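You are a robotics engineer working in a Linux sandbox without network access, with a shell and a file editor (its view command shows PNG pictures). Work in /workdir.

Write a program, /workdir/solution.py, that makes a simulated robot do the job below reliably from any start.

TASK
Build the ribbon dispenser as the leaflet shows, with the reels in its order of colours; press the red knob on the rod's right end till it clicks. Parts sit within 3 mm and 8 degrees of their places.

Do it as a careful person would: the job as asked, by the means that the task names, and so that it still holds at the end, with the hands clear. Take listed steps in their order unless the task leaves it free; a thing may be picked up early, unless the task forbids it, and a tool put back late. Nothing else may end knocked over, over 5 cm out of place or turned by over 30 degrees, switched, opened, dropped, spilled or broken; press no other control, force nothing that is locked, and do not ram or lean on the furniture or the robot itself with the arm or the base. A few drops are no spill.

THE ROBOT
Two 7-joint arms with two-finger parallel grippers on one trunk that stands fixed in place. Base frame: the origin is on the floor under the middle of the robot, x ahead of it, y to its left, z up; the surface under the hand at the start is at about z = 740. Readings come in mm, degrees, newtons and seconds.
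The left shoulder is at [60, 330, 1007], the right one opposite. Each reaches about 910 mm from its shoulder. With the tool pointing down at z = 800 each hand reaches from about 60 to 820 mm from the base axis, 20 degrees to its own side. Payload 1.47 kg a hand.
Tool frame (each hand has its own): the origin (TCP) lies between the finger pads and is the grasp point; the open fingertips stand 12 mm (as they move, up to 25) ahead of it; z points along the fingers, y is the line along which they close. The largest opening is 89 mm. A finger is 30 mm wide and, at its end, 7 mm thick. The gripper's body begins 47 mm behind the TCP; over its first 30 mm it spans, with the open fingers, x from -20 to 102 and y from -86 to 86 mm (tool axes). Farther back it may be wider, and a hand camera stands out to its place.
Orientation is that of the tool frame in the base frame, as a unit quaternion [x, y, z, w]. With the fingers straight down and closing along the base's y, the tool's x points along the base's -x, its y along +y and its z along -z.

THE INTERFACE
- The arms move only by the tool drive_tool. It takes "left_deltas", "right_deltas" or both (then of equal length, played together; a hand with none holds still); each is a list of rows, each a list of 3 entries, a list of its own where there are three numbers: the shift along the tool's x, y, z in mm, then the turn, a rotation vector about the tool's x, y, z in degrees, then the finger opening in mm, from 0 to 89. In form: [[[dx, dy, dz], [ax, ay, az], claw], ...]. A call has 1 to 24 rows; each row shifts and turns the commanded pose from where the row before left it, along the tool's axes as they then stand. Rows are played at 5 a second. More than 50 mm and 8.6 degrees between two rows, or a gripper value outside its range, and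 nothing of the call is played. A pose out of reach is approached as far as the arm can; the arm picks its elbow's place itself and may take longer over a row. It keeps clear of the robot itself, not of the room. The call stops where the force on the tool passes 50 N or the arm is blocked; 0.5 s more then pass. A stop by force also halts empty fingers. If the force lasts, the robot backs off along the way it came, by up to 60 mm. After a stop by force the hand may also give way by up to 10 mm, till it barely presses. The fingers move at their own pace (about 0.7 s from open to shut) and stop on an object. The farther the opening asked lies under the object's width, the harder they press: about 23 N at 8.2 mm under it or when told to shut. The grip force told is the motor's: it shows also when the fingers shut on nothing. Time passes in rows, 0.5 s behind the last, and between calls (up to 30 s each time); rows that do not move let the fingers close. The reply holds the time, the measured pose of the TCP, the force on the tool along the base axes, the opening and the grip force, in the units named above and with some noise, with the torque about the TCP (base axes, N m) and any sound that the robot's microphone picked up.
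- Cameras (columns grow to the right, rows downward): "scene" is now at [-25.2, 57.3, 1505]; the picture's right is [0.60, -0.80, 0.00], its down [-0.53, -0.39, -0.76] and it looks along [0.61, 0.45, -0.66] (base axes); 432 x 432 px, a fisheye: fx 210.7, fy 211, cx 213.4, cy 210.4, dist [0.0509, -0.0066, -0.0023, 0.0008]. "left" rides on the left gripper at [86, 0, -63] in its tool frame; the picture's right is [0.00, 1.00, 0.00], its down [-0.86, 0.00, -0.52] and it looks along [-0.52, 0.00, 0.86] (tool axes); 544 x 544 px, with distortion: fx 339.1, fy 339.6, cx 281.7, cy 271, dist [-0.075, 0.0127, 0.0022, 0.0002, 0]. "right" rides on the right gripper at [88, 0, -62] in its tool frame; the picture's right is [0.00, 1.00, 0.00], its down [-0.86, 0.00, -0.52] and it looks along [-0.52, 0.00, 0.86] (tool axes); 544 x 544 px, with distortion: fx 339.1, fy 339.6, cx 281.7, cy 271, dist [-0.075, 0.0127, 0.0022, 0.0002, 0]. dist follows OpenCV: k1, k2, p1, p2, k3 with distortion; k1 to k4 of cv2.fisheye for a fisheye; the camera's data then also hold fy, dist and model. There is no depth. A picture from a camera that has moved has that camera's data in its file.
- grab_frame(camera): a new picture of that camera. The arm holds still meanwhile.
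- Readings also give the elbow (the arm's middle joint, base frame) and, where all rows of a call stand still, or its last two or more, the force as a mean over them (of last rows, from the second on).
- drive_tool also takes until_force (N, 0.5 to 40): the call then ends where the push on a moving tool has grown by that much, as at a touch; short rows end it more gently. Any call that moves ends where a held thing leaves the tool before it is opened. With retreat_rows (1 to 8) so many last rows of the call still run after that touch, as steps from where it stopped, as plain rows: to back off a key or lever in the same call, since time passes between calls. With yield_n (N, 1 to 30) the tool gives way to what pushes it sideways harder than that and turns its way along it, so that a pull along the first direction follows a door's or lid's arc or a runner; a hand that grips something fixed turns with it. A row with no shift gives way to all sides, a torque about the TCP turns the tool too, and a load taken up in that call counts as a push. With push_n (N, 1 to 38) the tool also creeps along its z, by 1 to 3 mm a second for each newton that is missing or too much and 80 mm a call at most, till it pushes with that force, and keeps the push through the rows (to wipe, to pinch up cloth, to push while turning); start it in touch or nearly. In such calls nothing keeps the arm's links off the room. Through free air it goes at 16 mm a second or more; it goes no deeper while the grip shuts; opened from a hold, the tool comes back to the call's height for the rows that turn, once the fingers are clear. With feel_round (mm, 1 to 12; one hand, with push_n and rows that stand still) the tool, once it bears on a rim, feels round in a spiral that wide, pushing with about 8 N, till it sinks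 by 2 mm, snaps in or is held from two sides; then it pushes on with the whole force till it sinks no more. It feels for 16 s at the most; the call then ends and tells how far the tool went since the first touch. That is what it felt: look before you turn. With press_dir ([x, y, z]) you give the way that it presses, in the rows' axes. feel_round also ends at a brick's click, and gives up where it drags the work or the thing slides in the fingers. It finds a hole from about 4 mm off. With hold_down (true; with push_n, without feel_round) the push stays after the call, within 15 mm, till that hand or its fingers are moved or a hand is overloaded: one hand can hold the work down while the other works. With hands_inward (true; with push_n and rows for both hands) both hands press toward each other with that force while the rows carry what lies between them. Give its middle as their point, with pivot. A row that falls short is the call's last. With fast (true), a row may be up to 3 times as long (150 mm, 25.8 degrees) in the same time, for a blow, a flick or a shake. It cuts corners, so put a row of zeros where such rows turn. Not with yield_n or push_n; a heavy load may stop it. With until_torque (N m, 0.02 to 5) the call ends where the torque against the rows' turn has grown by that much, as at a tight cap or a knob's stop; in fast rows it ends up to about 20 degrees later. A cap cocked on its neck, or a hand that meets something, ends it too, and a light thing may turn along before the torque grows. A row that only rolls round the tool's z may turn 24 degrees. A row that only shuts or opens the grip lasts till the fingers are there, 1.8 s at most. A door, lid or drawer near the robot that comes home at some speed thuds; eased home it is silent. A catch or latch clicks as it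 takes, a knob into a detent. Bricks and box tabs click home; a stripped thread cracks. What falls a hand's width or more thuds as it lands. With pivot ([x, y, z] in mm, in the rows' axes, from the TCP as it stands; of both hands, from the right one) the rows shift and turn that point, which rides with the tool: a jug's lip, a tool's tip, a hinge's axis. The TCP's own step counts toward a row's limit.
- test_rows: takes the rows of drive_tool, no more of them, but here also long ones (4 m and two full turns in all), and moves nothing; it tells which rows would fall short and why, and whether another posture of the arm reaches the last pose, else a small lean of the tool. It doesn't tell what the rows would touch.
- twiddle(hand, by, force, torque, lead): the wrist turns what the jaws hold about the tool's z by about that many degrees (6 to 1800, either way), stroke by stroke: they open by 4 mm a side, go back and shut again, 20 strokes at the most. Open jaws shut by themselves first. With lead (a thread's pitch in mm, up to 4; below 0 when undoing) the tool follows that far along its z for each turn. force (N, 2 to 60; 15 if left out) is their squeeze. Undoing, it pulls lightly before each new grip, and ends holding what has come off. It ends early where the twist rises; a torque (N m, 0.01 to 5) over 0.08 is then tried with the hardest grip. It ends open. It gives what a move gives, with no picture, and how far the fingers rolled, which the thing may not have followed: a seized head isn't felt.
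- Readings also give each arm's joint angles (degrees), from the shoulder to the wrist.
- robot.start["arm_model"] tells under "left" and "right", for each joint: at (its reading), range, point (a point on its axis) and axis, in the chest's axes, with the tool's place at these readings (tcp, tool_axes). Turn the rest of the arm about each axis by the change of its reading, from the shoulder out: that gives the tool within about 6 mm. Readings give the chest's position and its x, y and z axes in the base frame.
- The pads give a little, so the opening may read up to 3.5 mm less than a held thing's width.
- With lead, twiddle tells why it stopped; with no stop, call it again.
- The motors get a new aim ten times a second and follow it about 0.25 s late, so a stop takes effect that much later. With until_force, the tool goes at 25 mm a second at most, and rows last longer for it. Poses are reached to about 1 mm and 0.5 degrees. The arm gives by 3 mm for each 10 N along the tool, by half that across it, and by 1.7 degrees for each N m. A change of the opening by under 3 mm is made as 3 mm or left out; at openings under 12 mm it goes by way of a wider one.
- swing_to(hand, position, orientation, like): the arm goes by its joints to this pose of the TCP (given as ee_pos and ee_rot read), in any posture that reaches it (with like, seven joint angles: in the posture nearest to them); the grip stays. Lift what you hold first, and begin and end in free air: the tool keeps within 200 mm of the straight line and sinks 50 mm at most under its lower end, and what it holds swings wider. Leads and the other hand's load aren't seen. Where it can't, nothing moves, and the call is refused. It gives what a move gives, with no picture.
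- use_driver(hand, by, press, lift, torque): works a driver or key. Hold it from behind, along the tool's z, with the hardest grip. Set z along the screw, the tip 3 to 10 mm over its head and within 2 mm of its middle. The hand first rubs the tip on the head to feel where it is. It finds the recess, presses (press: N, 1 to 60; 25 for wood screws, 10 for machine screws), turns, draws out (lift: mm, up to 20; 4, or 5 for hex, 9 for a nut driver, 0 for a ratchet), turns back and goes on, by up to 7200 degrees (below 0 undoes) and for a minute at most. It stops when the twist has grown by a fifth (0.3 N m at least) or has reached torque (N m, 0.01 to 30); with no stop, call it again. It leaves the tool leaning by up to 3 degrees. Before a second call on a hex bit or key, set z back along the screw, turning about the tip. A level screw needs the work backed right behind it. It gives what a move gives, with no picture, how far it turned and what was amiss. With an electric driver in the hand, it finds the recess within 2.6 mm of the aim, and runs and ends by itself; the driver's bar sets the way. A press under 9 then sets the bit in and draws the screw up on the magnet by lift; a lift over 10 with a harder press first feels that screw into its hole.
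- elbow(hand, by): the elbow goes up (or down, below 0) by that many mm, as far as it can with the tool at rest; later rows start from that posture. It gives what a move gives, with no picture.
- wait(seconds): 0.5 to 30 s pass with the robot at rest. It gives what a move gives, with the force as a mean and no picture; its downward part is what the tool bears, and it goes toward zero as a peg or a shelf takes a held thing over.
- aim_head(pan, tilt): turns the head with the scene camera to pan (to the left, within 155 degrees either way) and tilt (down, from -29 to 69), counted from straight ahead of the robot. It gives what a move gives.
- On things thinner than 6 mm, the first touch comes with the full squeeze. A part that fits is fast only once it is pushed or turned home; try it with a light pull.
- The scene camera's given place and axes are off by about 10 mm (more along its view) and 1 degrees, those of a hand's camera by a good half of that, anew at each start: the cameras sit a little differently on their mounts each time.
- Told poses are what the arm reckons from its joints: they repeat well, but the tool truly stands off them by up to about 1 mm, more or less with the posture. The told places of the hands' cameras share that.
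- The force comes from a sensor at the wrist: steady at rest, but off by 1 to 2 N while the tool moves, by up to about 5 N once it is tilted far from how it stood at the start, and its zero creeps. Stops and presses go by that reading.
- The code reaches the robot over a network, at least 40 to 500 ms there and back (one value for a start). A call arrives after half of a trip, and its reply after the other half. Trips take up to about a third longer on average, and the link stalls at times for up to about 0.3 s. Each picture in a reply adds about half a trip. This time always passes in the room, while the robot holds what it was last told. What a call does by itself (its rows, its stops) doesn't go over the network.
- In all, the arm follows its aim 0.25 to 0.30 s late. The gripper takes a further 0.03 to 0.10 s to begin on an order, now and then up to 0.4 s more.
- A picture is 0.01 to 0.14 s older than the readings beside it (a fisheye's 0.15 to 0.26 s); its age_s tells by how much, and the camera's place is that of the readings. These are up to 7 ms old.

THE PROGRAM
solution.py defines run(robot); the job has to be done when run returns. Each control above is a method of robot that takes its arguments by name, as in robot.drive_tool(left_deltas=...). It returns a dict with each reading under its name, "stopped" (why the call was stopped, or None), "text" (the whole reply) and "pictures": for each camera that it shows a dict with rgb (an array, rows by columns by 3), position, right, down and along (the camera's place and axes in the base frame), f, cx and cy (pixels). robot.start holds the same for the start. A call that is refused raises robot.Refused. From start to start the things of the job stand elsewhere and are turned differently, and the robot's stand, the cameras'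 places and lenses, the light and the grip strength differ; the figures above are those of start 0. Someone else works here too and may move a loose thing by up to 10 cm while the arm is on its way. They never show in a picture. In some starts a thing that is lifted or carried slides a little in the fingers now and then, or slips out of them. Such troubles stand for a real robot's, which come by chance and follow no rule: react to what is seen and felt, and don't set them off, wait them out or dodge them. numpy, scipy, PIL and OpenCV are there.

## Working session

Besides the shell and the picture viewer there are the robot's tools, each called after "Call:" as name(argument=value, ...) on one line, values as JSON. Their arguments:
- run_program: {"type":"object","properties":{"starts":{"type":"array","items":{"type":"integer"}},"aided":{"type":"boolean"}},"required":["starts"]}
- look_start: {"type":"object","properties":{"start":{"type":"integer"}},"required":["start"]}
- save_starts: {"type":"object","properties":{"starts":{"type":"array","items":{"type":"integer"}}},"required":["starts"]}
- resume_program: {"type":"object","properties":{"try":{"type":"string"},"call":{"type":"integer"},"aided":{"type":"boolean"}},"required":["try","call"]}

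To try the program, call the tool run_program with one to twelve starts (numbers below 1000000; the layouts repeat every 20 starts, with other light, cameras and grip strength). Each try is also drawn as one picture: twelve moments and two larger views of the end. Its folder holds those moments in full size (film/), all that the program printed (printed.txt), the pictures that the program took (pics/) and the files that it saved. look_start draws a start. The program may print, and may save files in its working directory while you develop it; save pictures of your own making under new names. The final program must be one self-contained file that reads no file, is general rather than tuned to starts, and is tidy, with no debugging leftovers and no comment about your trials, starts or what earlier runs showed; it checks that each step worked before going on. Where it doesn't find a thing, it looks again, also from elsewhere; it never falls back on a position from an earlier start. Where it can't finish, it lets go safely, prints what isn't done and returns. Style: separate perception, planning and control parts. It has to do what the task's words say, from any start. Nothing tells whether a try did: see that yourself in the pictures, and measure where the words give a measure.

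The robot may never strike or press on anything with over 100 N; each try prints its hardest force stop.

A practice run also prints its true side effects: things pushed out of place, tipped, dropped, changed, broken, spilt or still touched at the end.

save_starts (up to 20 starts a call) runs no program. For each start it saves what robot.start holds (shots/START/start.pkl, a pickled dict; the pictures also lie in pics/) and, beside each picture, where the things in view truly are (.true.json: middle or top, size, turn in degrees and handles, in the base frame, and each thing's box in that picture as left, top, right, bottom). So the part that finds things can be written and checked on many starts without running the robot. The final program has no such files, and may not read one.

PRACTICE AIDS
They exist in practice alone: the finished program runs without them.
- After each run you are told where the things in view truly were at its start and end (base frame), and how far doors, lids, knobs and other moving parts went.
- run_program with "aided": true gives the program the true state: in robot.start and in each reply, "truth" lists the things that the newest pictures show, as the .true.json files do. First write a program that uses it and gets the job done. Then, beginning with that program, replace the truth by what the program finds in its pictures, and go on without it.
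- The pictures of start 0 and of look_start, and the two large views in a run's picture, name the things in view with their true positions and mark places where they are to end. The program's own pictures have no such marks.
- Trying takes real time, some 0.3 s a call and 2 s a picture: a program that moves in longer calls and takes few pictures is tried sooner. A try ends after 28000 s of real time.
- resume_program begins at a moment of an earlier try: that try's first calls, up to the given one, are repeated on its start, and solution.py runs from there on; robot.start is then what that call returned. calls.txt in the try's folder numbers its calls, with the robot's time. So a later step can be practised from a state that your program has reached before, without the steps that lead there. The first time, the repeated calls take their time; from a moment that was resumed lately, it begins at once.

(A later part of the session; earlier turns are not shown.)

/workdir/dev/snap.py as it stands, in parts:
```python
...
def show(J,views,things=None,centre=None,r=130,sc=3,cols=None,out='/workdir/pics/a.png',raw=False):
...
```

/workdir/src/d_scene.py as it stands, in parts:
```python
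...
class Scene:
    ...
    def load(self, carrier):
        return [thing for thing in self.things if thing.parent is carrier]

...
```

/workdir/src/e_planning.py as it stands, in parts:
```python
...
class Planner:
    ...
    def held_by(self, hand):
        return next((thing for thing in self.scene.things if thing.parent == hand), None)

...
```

```bash
cd /workdir; f(){ grep -E "DROP|seek|rescue|== (hand_on|search|leave|drag|set_down)|cannot|short|STOP [^d]|sees.*False|follow.*False|find" runs/020_start$1/log.txt | awk '{k=$0; sub(/^\[[0-9 ]*\]/,"",k); if(k!=p)print; p=k}' | grep -v "'until_force': 4.0} p .* STOP stopped in row 1[0-9]" | cut -c1-165; }; echo "### 45"; f 45 | sed -n 5,50p;  echo "### 46"; f 46 | sed -n 5,60p
```

```text
### 45
[46 83]   l 8 {'until_force': 4} p [506.9  69.6 778.5] e [0.4 0.8 4.1 0.1 0.1 0. ] F [0.3 0.1 0. ] w 44.2 STOP stopped in row 8 (left hand): the force on the tool ch
[68 112] DROP cheek
[68 116] == set_down real 251 cpu 27
[85 145] seek [75, 78, 82, 85] cheek teal True [ 400.2 -171.8  771. ] x [ 0.99 -0.1   0.01] z [-0.01  0.01  1.  ] agree 0.74 truth [ 400. -172.  771.]
[127 216] DROP cheek
[127 224] == set_down real 488 cpu 35
[144 257] seek [134, 137, 141, 144] cheek teal True [504.4 181.2 773.1] x [ 0.01  0.99 -0.17] z [-0.56 -0.13 -0.82] agree 0.70 truth [504. 181. 773.]
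[144 257] grasp left cheek rescue cost 16.0 tilt 34 w 74 88 hold [ -14.  -15.    4. -179.   -0.   18.]
[158 296] == hand_on cheek real 610 cpu 51
[158 296] == set_down real 611 cpu 52
[170 327] cannot left [ 213. -208.  920.] left hand would fall short: row 5, 6, 7, 8, 9, 10 (row 5: the arm would meet the other arm; short by 6.0 mm and 7.0 degrees
[171 327] cannot left [ 197. -184.  911.] left hand would fall short: row 4, 5, 6, 7, 8, 9, 10, 11, 12, 13 (row 4: the arm would meet the other arm; short by 3.0 mm 
[172 327] cannot left [ 172. -197.  936.] left hand would fall short: row 4, 5, 6, 7, 8, 9, 10, 11 (row 4: the arm would meet the other arm; short by 8.0 mm and 7.0 
[173 327] cannot left [ 187. -220.  911.] left hand would fall short: row 4, 5, 6, 7, 8, 9 (row 4: the arm would meet the other arm; short by 6.0 mm and 6.0 degrees;
[174 327] cannot left [ 186. -200.  973.] left hand would fall short: row 4, 5, 6, 7, 8, 9, 10 (row 4: the arm would meet the other arm; short by 4.0 mm and 3.0 degr
[184 344] seek [169, 177, 181, 184] cheek teal True [ 265.2 -179.5  743.5] x [-0.    0.01 -1.  ] z [-0.57 -0.82 -0.01] agree 0.83 truth [ 265. -180.  743.]
[184 344] grasp left cheek rescue cost 5.8 tilt 0 w 18.7 32.7 hold [-24. -42.  20.  69. -69. -69.]
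[197 373] == hand_on cheek real 771 cpu 68
[220 406] cannot right [506. 146. 859.] right hand would fall short: row 7, 8 (row 7: joint 1 at its end (1 is at the shoulder); short by 5.0 mm and 1.0 degrees; ano
[222 410]   r 10  p [497.  120.7 871.4] e [ -9.2 -25.   12.7  -6.1   0.2   1.8] F [ 0.3 -0.1  0.3] w 6.1 STOP the pose is out of reach
[225 413] cannot right [506. 146. 859.] right hand would fall short: row 1, 2, 3 (row 1: joint 1 at its end (1 is at the shoulder); short by 17.0 mm and 2.0 degrees;
[227 415]   r 5  p [496.9 120.4 901.3] e [ -9.3 -25.3  42.6  -6.2   0.2   1.8] F [0.5 0.  0.3] w 6.1 STOP the pose is out of reach
[228 416]   r 3  p [497.7 119.7 910.8] e [  0.8  -0.7 -20.5   0.    0.1   0. ] F [0.4 0.  0.2] w 6.1 STOP the pose is out of reach
[312 557] DROP divider
[312 564] == set_down real 1162 cpu 79
[330 598] seek [319, 322, 327, 330] divider None False [509.1  52.9 780.4] x [-0.01 -1.    0.01] z [0.03 0.01 1.  ] agree 0.43 truth [507.  53. 771.]
[360 632] seek [319, 322, 327, 330, 333, 336, 339, 342, 345, 348, 351, 354, 357, 360] divider None True [611.6 163.3 757.9] x [-0.87  0.   -0.49] z [ 0.12 -0.97 -0.2
[374 666] seek [364, 367, 371, 374] divider None False [671.2 237.7 812.6] x [ 0.26 -0.95 -0.15] z [ 0.28 -0.07  0.96] agree 0.13 truth
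[383 686] cannot right [661. 226. 926.] right hand would fall short: row 18 (row 18: the arm is stretched; short by 17.0 mm and 1.0 degrees; no clear posture reaches
[384 686] cannot right [666. 227. 955.] right hand would fall short: row 18 (row 18: the arm is stretched; short by 41.0 mm and 3.0 degrees; no clear posture reaches
[385 686] cannot right [666. 232. 985.] right hand would fall short: row 17, 18 (row 17: the arm is stretched; short by 7.0 mm and 1.0 degrees; no clear posture reac
[386 686] cannot right [ 670.  236. 1025.] right hand would fall short: row 17, 18, 19 (row 17: the arm is stretched; short by 4.0 mm and 0.0 degrees; no clear postu
[387 686] cannot right [672. 230. 985.] right hand would fall short: row 16, 17, 18 (row 16: the arm is stretched; short by 20.0 mm and 1.0 degrees; no clear posture
[388 686] cannot right [683. 261. 954.] right hand would fall short: row 16, 17, 18, 19 (row 16: the arm is stretched; short by 13.0 mm and 1.0 degrees; no clear pos
[389 686] cannot right [672. 222. 926.] right hand would fall short: row 17, 18 (row 17: the arm is stretched; short by 35.0 mm and 1.0 degrees; no clear posture rea
[390 686] cannot right [666. 253. 926.] right hand would fall short: row 10, 11, 12, 13 (row 10: the arm is stretched; short by 70.0 mm and 2.0 degrees; no clear pos
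[391 686] cannot right [ 672.  236. 1025.] right hand would fall short: row 16, 17, 18, 19 (row 16: the arm is stretched; short by 27.0 mm and 1.0 degrees; no clear 
[392 686] cannot right [675. 227. 955.] right hand would fall short: row 16, 17, 18 (row 16: the arm is stretched; short by 34.0 mm and 1.0 degrees; no clear posture
[393 686] cannot right [695. 264. 983.] right hand would fall short: row 16, 17, 18, 19 (row 16: the arm is stretched; short by 29.0 mm and 2.0 degrees; no clear pos
[394 686] cannot right [679. 272. 983.] right hand would fall short: row 16, 17, 18, 19 (row 16: the arm is stretched; short by 35.0 mm and 1.0 degrees; no clear pos
[395 686] cannot right [617. 287. 911.] right hand would fall short: row 16, 17, 18, 19 (row 16: the arm is stretched; short by 22.0 mm and 1.0 degrees; no clear pos
[396 686] cannot right [657. 259. 954.] right hand would fall short: row 16, 17, 18, 19 (row 16: the arm is stretched; short by 34.0 mm and 1.0 degrees; no clear pos
[397 686] cannot right [660. 271. 983.] right hand would fall short: row 16, 17, 18, 19 (row 16: the arm is stretched; short by 39.0 mm and 1.0 degrees; no clear pos
[399 686] cannot right [546. 197. 992.] right hand would fall short: row 17 (row 17: the arm is stretched; short by 17.0 mm and 2.0 degrees; no clear posture reaches
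[402 697] seek [378, 381, 398, 402] divider None True [663.9 239.8 806.2] x [ 0.41 -0.88 -0.24] z [ 0.12 -0.21  0.97] agree 0.56 truth
[402 697] grasp left divider rescue cost 14.7 tilt 40 w 44 58 hold [-19.   0.  25. -82.   0. 160.]
### 46
[46 84]   l 7 {'until_force': 4} p [624.6  25.5 778.8] e [-0.7  0.4  4.5 -0.1 -0.1  0.3] F [ 0.1 -0.3 -1.2] w 44.1 STOP stopped in row 7 (left hand): the force on th
[99 175] DROP cheek
[99 183] == set_down real 385 cpu 27
[116 219] seek [106, 109, 113, 116] cheek teal True [599.4  80.2 763.9] x [-0.01 -0.02 -1.  ] z [ 0.14 -0.99  0.01] agree 0.76 truth [600.  80. 764.]
[116 219] grasp left cheek rescue cost 2.1 tilt 1 w 18.7 32.7 hold [-19. -42.  20.  69. -69. -69.]
[129 251] == hand_on cheek real 503 cpu 34
[138 264] sees [137, 138] cheek False [0. 0. 0. 0. 0. 0.] agree 0.09
[148 278] sees [147, 148] cheek False [0. 0. 0. 0. 0. 0.] agree 0.07
[158 294] sees [157, 158] cheek False [0. 0. 0. 0. 0. 0.] agree 0.05
[168 308] sees [167, 168] cheek False [0. 0. 0. 0. 0. 0.] agree 0.08
[179 324] sees [178, 179] cheek False [0. 0. 0. 0. 0. 0.] agree 0.15
[180 326] == set_down real 678 cpu 36
[201 374] seek [190, 193, 198, 201] cheek teal False [343.7 101.2 766. ] x [-0.97  0.   -0.23] z [ 0.19  0.54 -0.82] agree 0.42 truth
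[231 413] seek [190, 193, 198, 201, 204, 207, 210, 213, 216, 219, 222, 225, 228, 231] cheek teal False [479.7 400.5 747.4] x [-0.08 -0.1   0.99] z [0.99 0.06 0.09] a
[241 436] seek [235, 238, 240, 241] cheek teal False [518.7 357.3 775. ] x [ 0.   -0.98 -0.19] z [ 0.66  0.15 -0.73] agree 0.43 truth
[250 452] cannot right [511. 343. 925.] right hand would fall short: row 20 (row 20: the arm is stretched; short by 7.0 mm and 0.0 degrees; no clear posture reaches 
[251 452] cannot right [516. 346. 955.] right hand would fall short: row 20 (row 20: the arm is stretched; short by 29.0 mm and 1.0 degrees; no clear posture reaches
[252 452] cannot right [519. 350. 985.] right hand would fall short: row 19, 20 (row 19: the arm is stretched; short by 23.0 mm and 1.0 degrees; no clear posture rea
[253 452] cannot right [523. 342. 925.] right hand would fall short: row 19, 20 (row 19: the arm is stretched; short by 22.0 mm and 1.0 degrees; no clear posture rea
[254 452] cannot right [ 520.  356. 1024.] right hand would fall short: row 17, 18, 19, 20 (row 17: the arm is stretched; short by 9.0 mm and 0.0 degrees; no clear p
[255 452] cannot right [533. 350. 925.] right hand would fall short: row 17, 18, 19, 20 (row 17: the arm is stretched; short by 27.0 mm and 2.0 degrees; no clear pos
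[257 452] cannot right [456. 292. 935.] right hand would fall short: row 18 (row 18: the arm is stretched; short by 16.0 mm and 2.0 degrees; no clear posture reaches
[258 452] cannot right [ 520.  356. 1024.] right hand would fall short: row 16, 17, 18, 19, 20 (row 16: the arm is stretched; short by 13.0 mm and 1.0 degrees; no cl
[259 452] seek [245, 248, 256, 259] cheek teal True [497.6 357.3 759.9] x [-0.03  0.91  0.42] z [ 0.56  0.36 -0.75] agree 0.28 truth
[259 452] grasp left cheek rescue cost 1.6 tilt 25 w 6 20 hold [  -0.   10.   -8. -107.  107.   34.]
[264 470] sees [264] cheek False [ 0.28 -0.15 -0.17  0.19 -0.56  0.32] agree 0.17
[265 472] grasp left cheek rescue cost 4.4 tilt 31 w 74 88 hold [  7. -15.  -1. 174.   0.  45.]
[271 483] sees [271] cheek False [-0.87  0.34 -0.01 -0.15  0.08  0.12] agree 0.07
[273 485] sees [273] cheek False [-0.87  0.34 -0.01 -0.15  0.08  0.12] agree 0.05
[277 493] grasp left cheek rescue cost 4.7 tilt 31 w 74 88 hold [  7. -15.  -1.   0. 151.   0.]
[281 502] sees [281] cheek False [-0.87  0.34 -0.01 -0.15  0.08  0.12] agree 0.02
[294 524] seek [285, 288, 293, 294] cheek teal False [498.1 368.4 768.5] x [ 0.01  1.   -0.1 ] z [-0.93 -0.03 -0.37] agree 0.28 truth
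[325 574] seek [285, 288, 293, 294, 297, 301, 304, 307, 310, 313, 316, 319, 322, 325] cheek teal False [481.1 400.3 742.4] x [ 0.01 -0.05  1.  ] z [ 1.    0.04 -0.  
[336 598] seek [330, 333, 335, 336] cheek teal True [495.5 359.  769.3] x [-0.    0.98  0.19] z [-0.92  0.08 -0.4 ] agree 0.53 truth
[336 598] grasp left cheek rescue cost 1.7 tilt 23 w 18.7 32.7 hold [   4.  -61.   20.  -13.  121. -121.]
[341 613] sees [341] cheek False [0. 0. 0. 0. 0. 0.] agree 0.02
[350 627] cannot right [496. 351. 985.] right hand would fall short: row 11, 12, 13 (row 11: the arm is stretched; short by 16.0 mm and 0.0 degrees; no clear posture
[351 627] cannot right [ 496.  357. 1024.] right hand would fall short: row 18, 19, 20 (row 18: the arm is stretched; short by 11.0 mm and 0.0 degrees; no clear post
[353 627] seek [345, 348, 352, 353] cheek teal False [493.8 351.9 772.5] x [-0.02  0.92  0.39] z [-0.99  0.03 -0.13] agree 0.38 truth
[383 669] seek [345, 348, 352, 353, 356, 359, 362, 365, 368, 371, 374, 377, 380, 383] cheek teal False [480.1 400.5 745.2] x [-0.16 -0.01  0.99] z [0.98 0.07 0.16] a
[393 692] seek [387, 390, 392, 393] cheek teal False [490.6 358.7 768.6] x [ 0.   -0.98 -0.19] z [-0.13 -0.19  0.97] agree 0.38 truth
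[405 715] seek [397, 400, 404, 405] cheek teal False [495.8 368.5 770.7] x [ 0.    0.99 -0.12] z [-0.92 -0.04 -0.39] agree 0.33 truth
[437 765] seek [397, 400, 404, 405, 409, 413, 416, 419, 422, 425, 428, 431, 434, 437] cheek teal False [511.  368.6 771.6] x [-0.   -0.99  0.12] z [ 0.94 -0.04 -0.34
[447 791] cannot right [507. 353. 925.] right hand would fall short: row 20 (row 20: the arm is stretched; short by 24.0 mm and 1.0 degrees; no clear posture reaches
[448 791] cannot right [511. 357. 955.] right hand would fall short: row 19, 20 (row 19: the arm is stretched; short by 16.0 mm and 0.0 degrees; no clear posture rea
[449 791] cannot right [ 513.  367. 1024.] right hand would fall short: row 17, 18, 19, 20, 21 (row 17: the arm is stretched; short by 4.0 mm and 0.0 degrees; no cle
[452 791] seek [442, 445, 450, 452] cheek teal True [495.8 351.5 773.7] x [-0.03  0.92  0.39] z [-1.    0.   -0.09] agree 0.52 truth
[452 791] grasp left cheek rescue cost 0.5 tilt 5 w 18.7 32.7 hold [   7.  -59.   20.  -23.  115. -115.]
[456 806] sees [456] cheek False [0. 0. 0. 0. 0. 0.] agree 0.02
[469 829] seek [460, 463, 468, 469] cheek teal False [496.2 367.4 770.7] x [ 0.    1.   -0.09] z [-0.92 -0.03 -0.39] agree 0.41 truth
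[501 879] seek [460, 463, 468, 469, 473, 477, 480, 483, 486, 489, 492, 495, 498, 501] cheek teal False [491.6 387.5 751.4] x [ 0.08  0.37 -0.93] z [-0.02  0.93  0.37
[512 905] seek [506, 509, 511, 512] cheek teal False [492.8 357.7 766.5] x [ 0.   -0.97 -0.25] z [-0.11 -0.25  0.96] agree 0.46 truth
[525 930] seek [516, 519, 524, 525] cheek teal False [495.5 368.1 769.5] x [ 0.    0.99 -0.11] z [ 0.79 -0.07 -0.61] agree 0.38 truth
[557 980] seek [516, 519, 524, 525, 529, 533, 536, 539, 542, 545, 548, 551, 554, 557] cheek teal False [502.9 368.2 772.5] x [-0.01  0.99 -0.12] z [-0.98 -0.04 -0.22
[567 1004] cannot right [499. 353. 925.] right hand would fall short: row 20 (row 20: the arm is stretched; short by 18.0 mm and 1.0 degrees; no clear posture reache
[568 1004] cannot right [503. 356. 955.] right hand would fall short: row 19, 20 (row 19: the arm is stretched; short by 10.0 mm and 0.0 degrees; no clear posture re
```

```bash
cd /workdir; export OMP_NUM_THREADS=1; sed -n '/^\[116 219\] seek/,/^\[201 374\]/p' runs/020_start46/log.txt | cut -c1-170 | head -75; cat > dev/q.py <<'E'
exec(open('/workdir/dev/t10.py').read())
J,V=load('020_start46',137,138); k=J.planner.held_by('left')
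show(J,V,[k],sc=1,cols=2,out='/workdir/pics/a.png')
J,V=load('020_start45',319,322,327,330)
show(J,V,J.scene.load(J.board),centre=[507,53,771],r=90,sc=2,cols=4,out='/workdir/pics/b.png',raw=True)
E
python3 dev/q.py
```

```text
[116 219] seek [106, 109, 113, 116] cheek teal True [599.4  80.2 763.9] x [-0.01 -0.02 -1.  ] z [ 0.14 -0.99  0.01] agree 0.76 truth [600.  80. 764.]
[116 219] == fetch cheek real 453 cpu 31
[116 219] grasp left cheek rescue cost 2.1 tilt 1 w 18.7 32.7 hold [-19. -42.  20.  69. -69. -69.]
[116 219] grasp left cheek rescue cost 2.1 tilt 1 w 18.7 32.7 hold [-19. -42.  20.  69. -69. -69.]
[117 228]   r 16  p [ 369.9 -420.1  977.9] e [-0.1 -0.1 -2.  -0.1  0.2 -0.1] F [ 0.1 -0.2 -0.1] w 88.9 
[118 233]   l 17  p [572.5  85.5 852.4] e [ 1.   0.8 -0.6  0.2  0.2 -0.1] F [ 0.47 -0.16  0.07] w 88.5 
[119 233] sees [119] cheek True [-1.03  0.44  0.16 -0.    0.48  0.72] agree 0.75
[120 236]   l 7 {'until_force': 4.0} p [571.6  83.1 797.5] e [-0.1 -0.3 -0.4  0.1 -0.  -0. ] F [-0.3 -0.2  0.1] w 32.3 
[121 236] sees [121] cheek True [-0.69  0.28  0.19  0.09  0.26  0.61] agree 0.63
[122 239]   l 3 {'until_force': 4.0} p [571.7  84.  786. ] e [ 0.   0.5 -0.2 -0.1 -0.1 -0.1] F [ 0.2 -0.1  0.2] w 32.3 
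[123 239] sees [123] cheek True [-0.97  0.54  0.35  0.17  1.33  0.81] agree 0.60
[124 240]   l 2  p [572.   83.  783.1] e [ 0.1 -0.   0.1  0.2  0.  -0.2] F [0.  0.5 0.4] w 32.3 
[125 242]   l 2 {'until_force': 4.0} p [572.1  83.  783.4] e [ 0.2 -0.   0.4  0.2  0.  -0.2] F [0.  0.3 0.3] w 32.3 
[126 243]   l 3  p [572.   83.  783.3] e [-0.1 -0.   0.   0.   0.  -0.1] F [0.01 0.35 0.34] w 19.8 
[127 246]   l 10  p [572.   83.1 790.5] e [-0.   0.1 -0.8  0.   0.  -0. ] F [-0.02  0.13  0.16] w 19.8 
[128 249]   l 10  p [571.8  82.8 804.6] e [-0.2 -0.3 -0.1  0.   0.  -0. ] F [-0.09  0.04 -0.06] w 19.8 
[129 251]   l 3  p [571.9  82.7 820.9] e [ 0.  -0.2  0.3  0.   0.  -0. ] F [-0.3  0.   0.3] w 19.8 
[129 251] == hand_on cheek real 503 cpu 34
[130 253]   r 2  p [ 369.9 -419.9  979. ] e [-0.1  0.1 -0.9  0.1  0.1 -0. ] F [-0.1 -0.3 -0.2] w 88.9 
[132 256]   l 11  p [405.5  21.1 943.1] e [ 0.2  1.8  0.5 -0.3 -0.4  0.3] F [-0.53  0.14  0.53] w 19.8 
[134 262]   r 22  p [435.9 -68.5 996.2] e [ 0.7  0.3 -0.2  0.   0.2 -0.2] F [ 0.49 -0.06  0.15] w 88.9 
[136 264]   r 3  p [434.9 -67.5 997. ] e [ 0.1 -0.4 -0.3 -0.2 -0.1  0.2] F [ 0.04 -0.3  -0.07] w 88.9 
[138 264] sees [137, 138] cheek False [0. 0. 0. 0. 0. 0.] agree 0.09
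[139 266]   r 2  p [434.8 -67.5 997. ] e [ 0.  -0.4 -0.3 -0.1  0.2 -0.1] F [ 0.3 -0.2 -0.2] w 88.9 
[140 270]   r 13  p [ 369.7 -420.4  979.1] e [-0.3 -0.4 -0.8  0.  -0.4  0. ] F [ 0.  -0.3  0. ] w 88.9 
[142 272]   l 5  p [413.5  27.4 942.8] e [ 0.1  0.8  0.2 -0.2 -0.2 -0.1] F [-0.22 -0.08  0.03] w 19.8 
[144 276]   r 12  p [411.2 -65.6 995.8] e [-0.2  0.8 -0.6 -0.  -0.1 -0.1] F [ 0.36 -0.17  0.3 ] w 88.9 
[146 278]   r 3  p [412.2 -65.7 997.2] e [ 0.4 -0.1  0.3  0.1  0.2 -0.3] F [ 0.17 -0.43 -0.09] w 88.9 
[148 278] sees [147, 148] cheek False [0. 0. 0. 0. 0. 0.] agree 0.07
[149 280]   r 2  p [411.9 -65.6 996.8] e [ 0.1  0.  -0.1 -0.1 -0.2  0.1] F [ 0.2 -0.5 -0.1] w 88.9 
[150 284]   r 14  p [ 367.7 -420.1  979.4] e [-2.3 -0.1 -0.5  0.2 -0.2  0.2] F [ 0.1 -0.2  0. ] w 88.9 
[152 287]   l 8  p [399.7   9.9 941.7] e [-0.5  0.2 -0.9  0.  -0.1  0.1] F [ 0.01  0.22 -0.04] w 19.8 
[154 292]   r 20  p [459.3 -62.7 995.8] e [ 0.9  0.2 -0.6  0.  -0.1  0.1] F [ 0.29  0.27 -0.08] w 88.9 
[156 294]   r 3  p [458.1 -62.4 994.9] e [ 0.2  0.6 -0.7  0.  -0.3 -0. ] F [ 0.37 -0.07 -0.09] w 88.9 
[158 294] sees [157, 158] cheek False [0. 0. 0. 0. 0. 0.] agree 0.05
[159 296]   r 2  p [458.  -62.8 995.8] e [ 0.1  0.2  0.2 -0.2  0.4  0.1] F [ 0.1 -0.1  0.1] w 88.9 
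[160 300]   r 13  p [ 369.9 -420.5  979.8] e [-0.1 -0.5 -0.1 -0.1  0.  -0.1] F [ 0.  -0.3 -0.3] w 88.9 
[162 302]   l 5  p [406.   19.  942.9] e [ 0.8 -0.2  0.3  0.1  0.1 -0.2] F [-0.45 -0.1   0.09] w 19.8 
[164 306]   r 12  p [ 434.4  -74.6 1002.7] e [-0.1 -0.2  0.6 -0.1  0.   0.1] F [ 0.53  0.25 -0.03] w 88.9 
[166 308]   r 3  p [ 435.4  -74.8 1002.4] e [-0.1 -0.1  0.2  0.2 -0.2 -0.1] F [ 0.14 -0.17 -0.08] w 88.9 
[168 308] sees [167, 168] cheek False [0. 0. 0. 0. 0. 0.] agree 0.08
[169 310]   r 2  p [ 435.8  -75.  1002.2] e [ 0.3 -0.3  0.  -0.2  0.2  0.2] F [ 0.  -0.2 -0.1] w 88.9 
[170 314]   r 13  p [ 370.8 -419.8  979.4] e [ 0.8  0.2 -0.5  0.3 -0.2 -0.1] F [ 0.  -0.2 -0.2] w 88.9 
[172 317]   l 8  p [423.5  30.9 942.5] e [ 0.   0.2 -0.1  0.1  0.1  0.1] F [-0.29 -0.18  0.39] w 19.8 
[174 320]   r 12  p [390.1 -55.6 995.2] e [ 0.3  0.5 -1.2 -0.2  0.2 -0.3] F [ 0.11 -0.03  0.09] w 88.9 
[177 324]   r 3  p [390.1 -55.8 995. ] e [ 0.4  0.1 -1.2  0.  -0.   0.2] F [ 0.07 -0.35 -0.28] w 88.9 
[179 324] sees [178, 179] cheek False [0. 0. 0. 0. 0. 0.] agree 0.15
[180 326]   r 2  p [390.3 -55.7 996.3] e [ 0.6  0.2  0.1  0.  -0.   0.2] F [ 0.1 -0.3 -0.3] w 88.9 
[180 326] == recover cheek real 678 cpu 36
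[180 326] == set_down real 678 cpu 36
[181 330]   r 14  p [ 370.4 -420.2  980.8] e [ 0.4 -0.2  0.9 -0.  -0.2  0. ] F [ 0.1 -0.2 -0.2] w 88.9 
[183 341]   l 9  p [313.1  30.7 808.4] e [-0.3 -0.  -0.5  0.1  0.1 -0.1] F [ 0.07 -0.1  -0.2 ] w 19.8 
[184 344]   l 10 {'until_force': 3} p [313.   30.9 776.2] e [-0.2  0.2  0.3  0.   0.  -0. ] F [-0.3  0.2  0.4] w 19.8 
[185 346]   l 3  p [313.   31.  776.3] e [-0.1  0.2  0.2  0.   0.  -0. ] F [-0.26  0.15  0.54] w 31.5  heard: thud
[186 348]   l 6  p [340.3  53.6 812. ] e [ 0.1  0.2  0.3  0.   0.  -0. ] F [-0.3  0.   0.4] w 31.5 
[187 349]   r 2  p [ 370.3 -420.1  979.4] e [ 0.3 -0.1 -0.5  0.   0.3 -0.1] F [ 0.3 -0.3 -0.2] w 88.9 
[189 354]   l 16  p [308.9 -48.  919.7] e [-0.8 -0.9  0.  -0.1  0.2  0.1] F [-0.11 -0.28  0.2 ] w 88.9 
[192 358]   l 12  p [271.3  -2.  919.6] e [ 0.1  0.4 -0.1  0.1 -0.1 -0.1] F [-0.34 -0.16  0.15] w 88.9 
[194 362]   l 12  p [370.4 420.  981.4] e [ 0.4  0.   1.5 -0.1  0.1 -0.1] F [-0.2  0.1  0.2] w 88.9 
[197 370]   r 29  p [308.6  47.4 920.3] e [-1.1 -0.4  0.6  0.1  0.3 -0. ] F [ 0.36 -0.09 -0.36] w 88.9 
[200 374]   r 12  p [271.1   3.4 919.4] e [-0.1  0.4 -0.3  0.3 -0.1  0.1] F [ 0.14 -0.37 -0.07] w 88.9 
[201 374] seek [190, 193, 198, 201] cheek teal False [343.7 101.2 766. ] x [-0.97  0.   -0.23] z [ 0.19  0.54 -0.82] agree 0.42 truth
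```

View /workdir/pics/a.png

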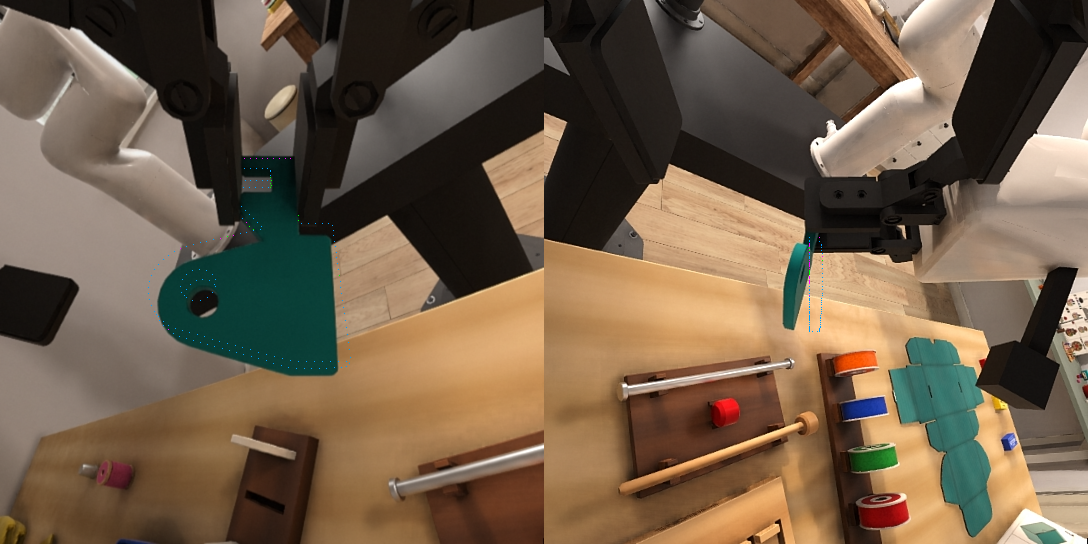

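View /workdir/pics/b.png

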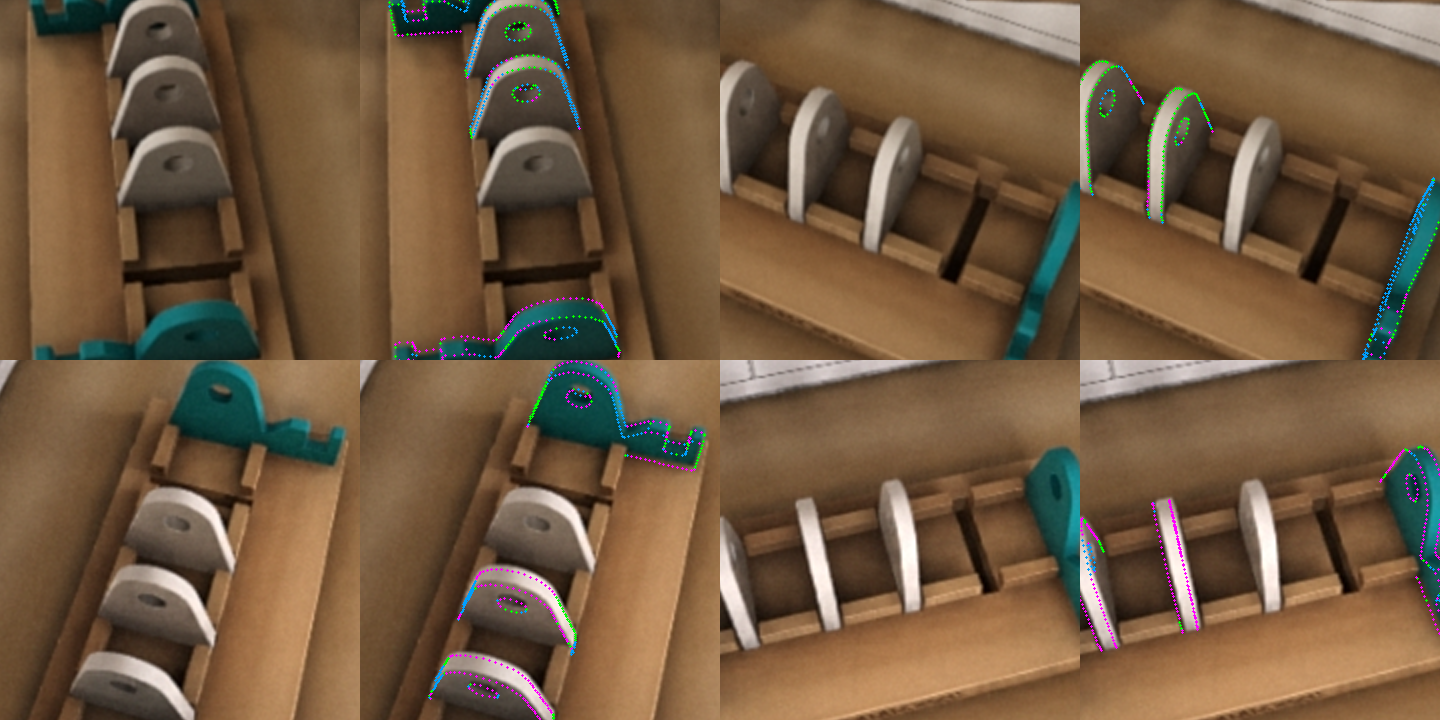

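```bash
cd /workdir; f(){ grep -E "DROP|seek|rescue|== (hand_on|search|leave|drag|set_down)|cannot|short|STOP [^d]|sees.*False|gauge.*False|follow.*False|find" runs/020_start$1/log.txt | awk '{k=$0; sub(/^\[[0-9 ]*\]/,"",k); if(k!=p)print; p=k}' | grep -v "'until_force': 4.0} p .* STOP stopped in row 1[0-9]" | cut -c1-200; }; echo "### 44"; f 44 | tail -12;  tail -12 runs/020_start44/log.txt | cut -c1-200; echo "### 48"; f 48 | tail -28; cat runs/020_start48/printed.txt | cut -c1-200
```

```text
### 44
[290 567] cannot right [449. 299. 920.] right hand would fall short: row 17, 18, 19 (row 17: the arm is stretched; short by 30.0 mm and 0.0 degrees; no clear posture reaches the last pose fr
[291 567] seek [282, 285, 289, 291] reel red True [479.9 335.5 778.3] x [-0.95  0.3   0.01] z [ 0.01 -0.    1.  ] agree 0.79 truth [480. 335. 778.]
[334 679] DROP reel
[334 687] == set_down real 1212 cpu 76
[349 713] seek [339, 342, 346, 349] reel orange True [482.6 165.1 786.6] x [ 0.   -1.    0.02] z [-0.    0.02  1.  ] agree 0.67 truth [484. 166. 784.]
[550 1160] DROP bar
[550 1166] == set_down real 1820 cpu 135
[570 1205] seek [557, 561, 567, 570] bar None True [402.5 124.  752.8] x [0.43 0.9  0.08] z [-0.03 -0.07  1.  ] agree 0.57 truth [402. 123. 754.]
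[586 1254] == leave real 1923 cpu 150
[586 1254] == set_down real 1923 cpu 150
[591 1277]   l 10 {'until_force': 3} p [568.6 -99.8 766.2] e [-0.  -0.5  2.3  0.  -0.  -0. ] F [ 0.6 -2.2  0.4] w 8.0 STOP stopped in row 10 (left hand): the force on the tool changed by as muc
[594 1284]   l 16  p [507.5   5.7 842.7] e [ 137.5 -414.3 -137.3  -26.9   -9.    36.6] F [ 0.3 -1.3 -0.1] w 19.8 STOP the pose is out of reach
[582 1238]   l 3  p [400.8 122.1 812. ] e [-0.2  0.2 -0.3  0.   0.  -0. ] F [ 0.3 -1.1 -0.4] w 8.0 
[585 1254]   l 40  p [408.8 135.8 847. ] e [-0.2 -0.4  0.4  0.  -0.2 -0. ] F [ 0.34 -1.89 -0.6 ] w 8.0 
[586 1254] == leave real 1923 cpu 150
[586 1254] == set_down real 1923 cpu 150
[587 1256]   r 2  p [ 370.  -420.   980.8] e [0.  0.  0.8 0.3 0.  0.1] F [0.1 0.  0. ] w 88.9 
[589 1273]   l 20  p [568.7 -99.  796.1] e [ 0.3  0.9 -0.8  0.  -0.1 -0. ] F [ 0.35 -1.79 -0.4 ] w 8.0 
[591 1277]   l 10 {'until_force': 3} p [568.6 -99.8 766.2] e [-0.  -0.5  2.3  0.  -0.  -0. ] F [ 0.6 -2.2  0.4] w 8.0 STOP stopped in row 10 (left hand): the force on the tool changed by as muc
[592 1279]   l 3  p [568.2 -99.5 767. ] e [-0.4  0.1  0.8  0.1  0.1  0. ] F [ 0.53 -1.37  2.07] w 20.1 
[593 1282]   l 6  p [540.  -99.2 807.2] e [ 0.3  0.2 -0.6 -0.1 -0.1 -0. ] F [ 0.4 -1.8 -0.1] w 19.8 
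[594 1284]   l 16  p [507.5   5.7 842.7] e [ 137.5 -414.3 -137.3  -26.9   -9.    36.6] F [ 0.3 -1.3 -0.1] w 19.8 STOP the pose is out of reach
[596 1286]   r 2  p [ 369.9 -420.2  980.6] e [-0.1 -0.2  0.6  0.3  0.   0. ] F [ 0.2 -0.1  0.1] w 88.9 
[596 1286] end real 1981 cpu 161
### 48
[31 30] find board True [535.7 -48.7 740. ] yaw -99.2
[31 30] find reel holder True [475.7 137.1 740. ] yaw 170.2
[31 30] find plate holder True [ 494.3 -247.9  740. ] yaw 169.1
[31 30] find rod holder True [338.4 -49.4 740. ] yaw -91.6
[98 163] DROP divider
[98 167] == set_down real 387 cpu 26
[117 203] seek [105, 108, 113, 117] divider None True [ 407.3 -229.9  770.4] x [-0.98  0.2  -0.01] z [-0.01  0.    1.  ] agree 0.90 truth [ 407. -230.  771.]
[176 300] seek [165, 168, 173, 176] divider None True [ 407.  -229.7  771.1] x [-0.98  0.2  -0.  ] z [-0. -0.  1.] agree 0.87 truth [ 407. -230.  771.]
[222 376]   r 8 {'until_force': 4.0} p [549.   -1.6 809.8] e [-0.1 -0.2 11.8 -0.1 -0.1 -0.1] F [-0.5 -0.5  0.1] w 6.1 STOP stopped in row 6 (right hand): the force on the tool changed by as muc
[223 378]   r 9 {'until_force': 4.0} p [551.   -1.5 809.3] e [ 0.5  0.1 11.3 -0.3  0.   0. ] F [-0.2  0.   0.2] w 6.1 STOP stopped in row 7 (right hand): the force on the tool changed by as muc
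[224 380]   r 9 {'until_force': 4.0} p [549.9  -1.9 808.9] e [ 0.2  0.2 10.9  0.1 -0.2  0.4] F [-0.5 -0.2  0.1] w 6.1 STOP stopped in row 7 (right hand): the force on the tool changed by as muc
[225 383]   r 9 {'until_force': 4.0} p [549.3  -0.8 800.1] e [-0.6  0.1  2.1  0.   0.2 -0.4] F [-0.3 -0.5  0.7] w 6.1 STOP stopped in row 9 (right hand): the force on the tool changed by as muc
[242 404] DROP divider
[244 411] cannot right [551. -31. 855.] right hand would fall short: row 15 (row 15: the arm is stretched; short by 14.0 mm and 6.0 degrees; another posture of the arm reaches the last pose)
[247 420]   r 19  p [546.1 -44.  872.6] e [ -5.3 -13.3  17.5  -0.2   0.1   5.8] F [-0.7  0.1  0.1] w 6.1 STOP the pose is out of reach
[248 421]   r 3  p [544.9 -44.5 888.5] e [ -1.2  -0.5 -14.1   0.4   0.2   0. ] F [-0.2 -0.1  0.2] w 6.1 STOP the pose is out of reach
[250 422] cannot right [551. -31. 855.] right hand would fall short: row 1, 2 (row 1: joint 6 at its end (1 is at the shoulder); short by 9.0 mm and 1.0 degrees; another posture of the arm r
[252 424]   r 4  p [546.7 -40.7 880.2] e [ -4.7 -10.   25.1   0.4   0.8   4.3] F [-0.1 -0.1  0.3] w 6.1 STOP the pose is out of reach
[253 425]   r 3  p [545.7 -40.3 888.9] e [ -1.    0.4 -21.3   0.2   0.3  -0.6] F [-0.2 -0.4  0.1] w 6.1 STOP the pose is out of reach
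[257 432] cannot right [551. -31. 855.] right hand would fall short: row 18 (row 18: joint 6 at its end (1 is at the shoulder); short by 8.0 mm and 1.0 degrees; another posture of the arm re
[259 438]   r 20  p [546.9 -36.9 859.9] e [-4.5 -6.2  4.8  0.4  0.2  0.7] F [-0.3 -0.1  0.1] w 6.1 STOP the pose is out of reach
[260 439]   r 3  p [546.1 -37.6 869.2] e [ -0.8  -0.7 -20.7   0.1   0.2  -0. ] F [-0.3 -0.2  0.3] w 6.1 STOP the pose is out of reach
[264 446] cannot right [551. -31. 855.] right hand would fall short: row 18 (row 18: the arm is stretched; short by 10.0 mm and 1.0 degrees; another posture of the arm reaches the last pose)
[266 452]   r 20  p [545.8 -38.5 857.4] e [-5.6 -7.8  2.3  0.1 -0.1  1. ] F [-0.2 -0.3  0.3] w 6.1 STOP the pose is out of reach
[267 453]   r 3  p [544.2 -39.8 872.9] e [ -1.6  -1.3 -14.5   0.1  -0.1   0. ] F [-0.3  0.1  0.2] w 6.1 STOP the pose is out of reach
[270 460] == leave real 951 cpu 47
[270 460] == set_down real 951 cpu 47
[275 477]   r 10 {'until_force': 3} p [439.9 -21.6 815.3] e [ 0.2 -0.6 31.2  0.1  0.  -0. ] F [ 0.  -0.1  0.2] w 6.1 STOP stopped in row 3 (right hand): the force on the tool changed by as muc
Stopped: the right hand can't get to where it is needed. Not done: 3 x divider, 5 x reel, 1 x rod, 1 x knob, 1 x bar, the knob's click.
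[280 486] end real 996 cpu 56
```

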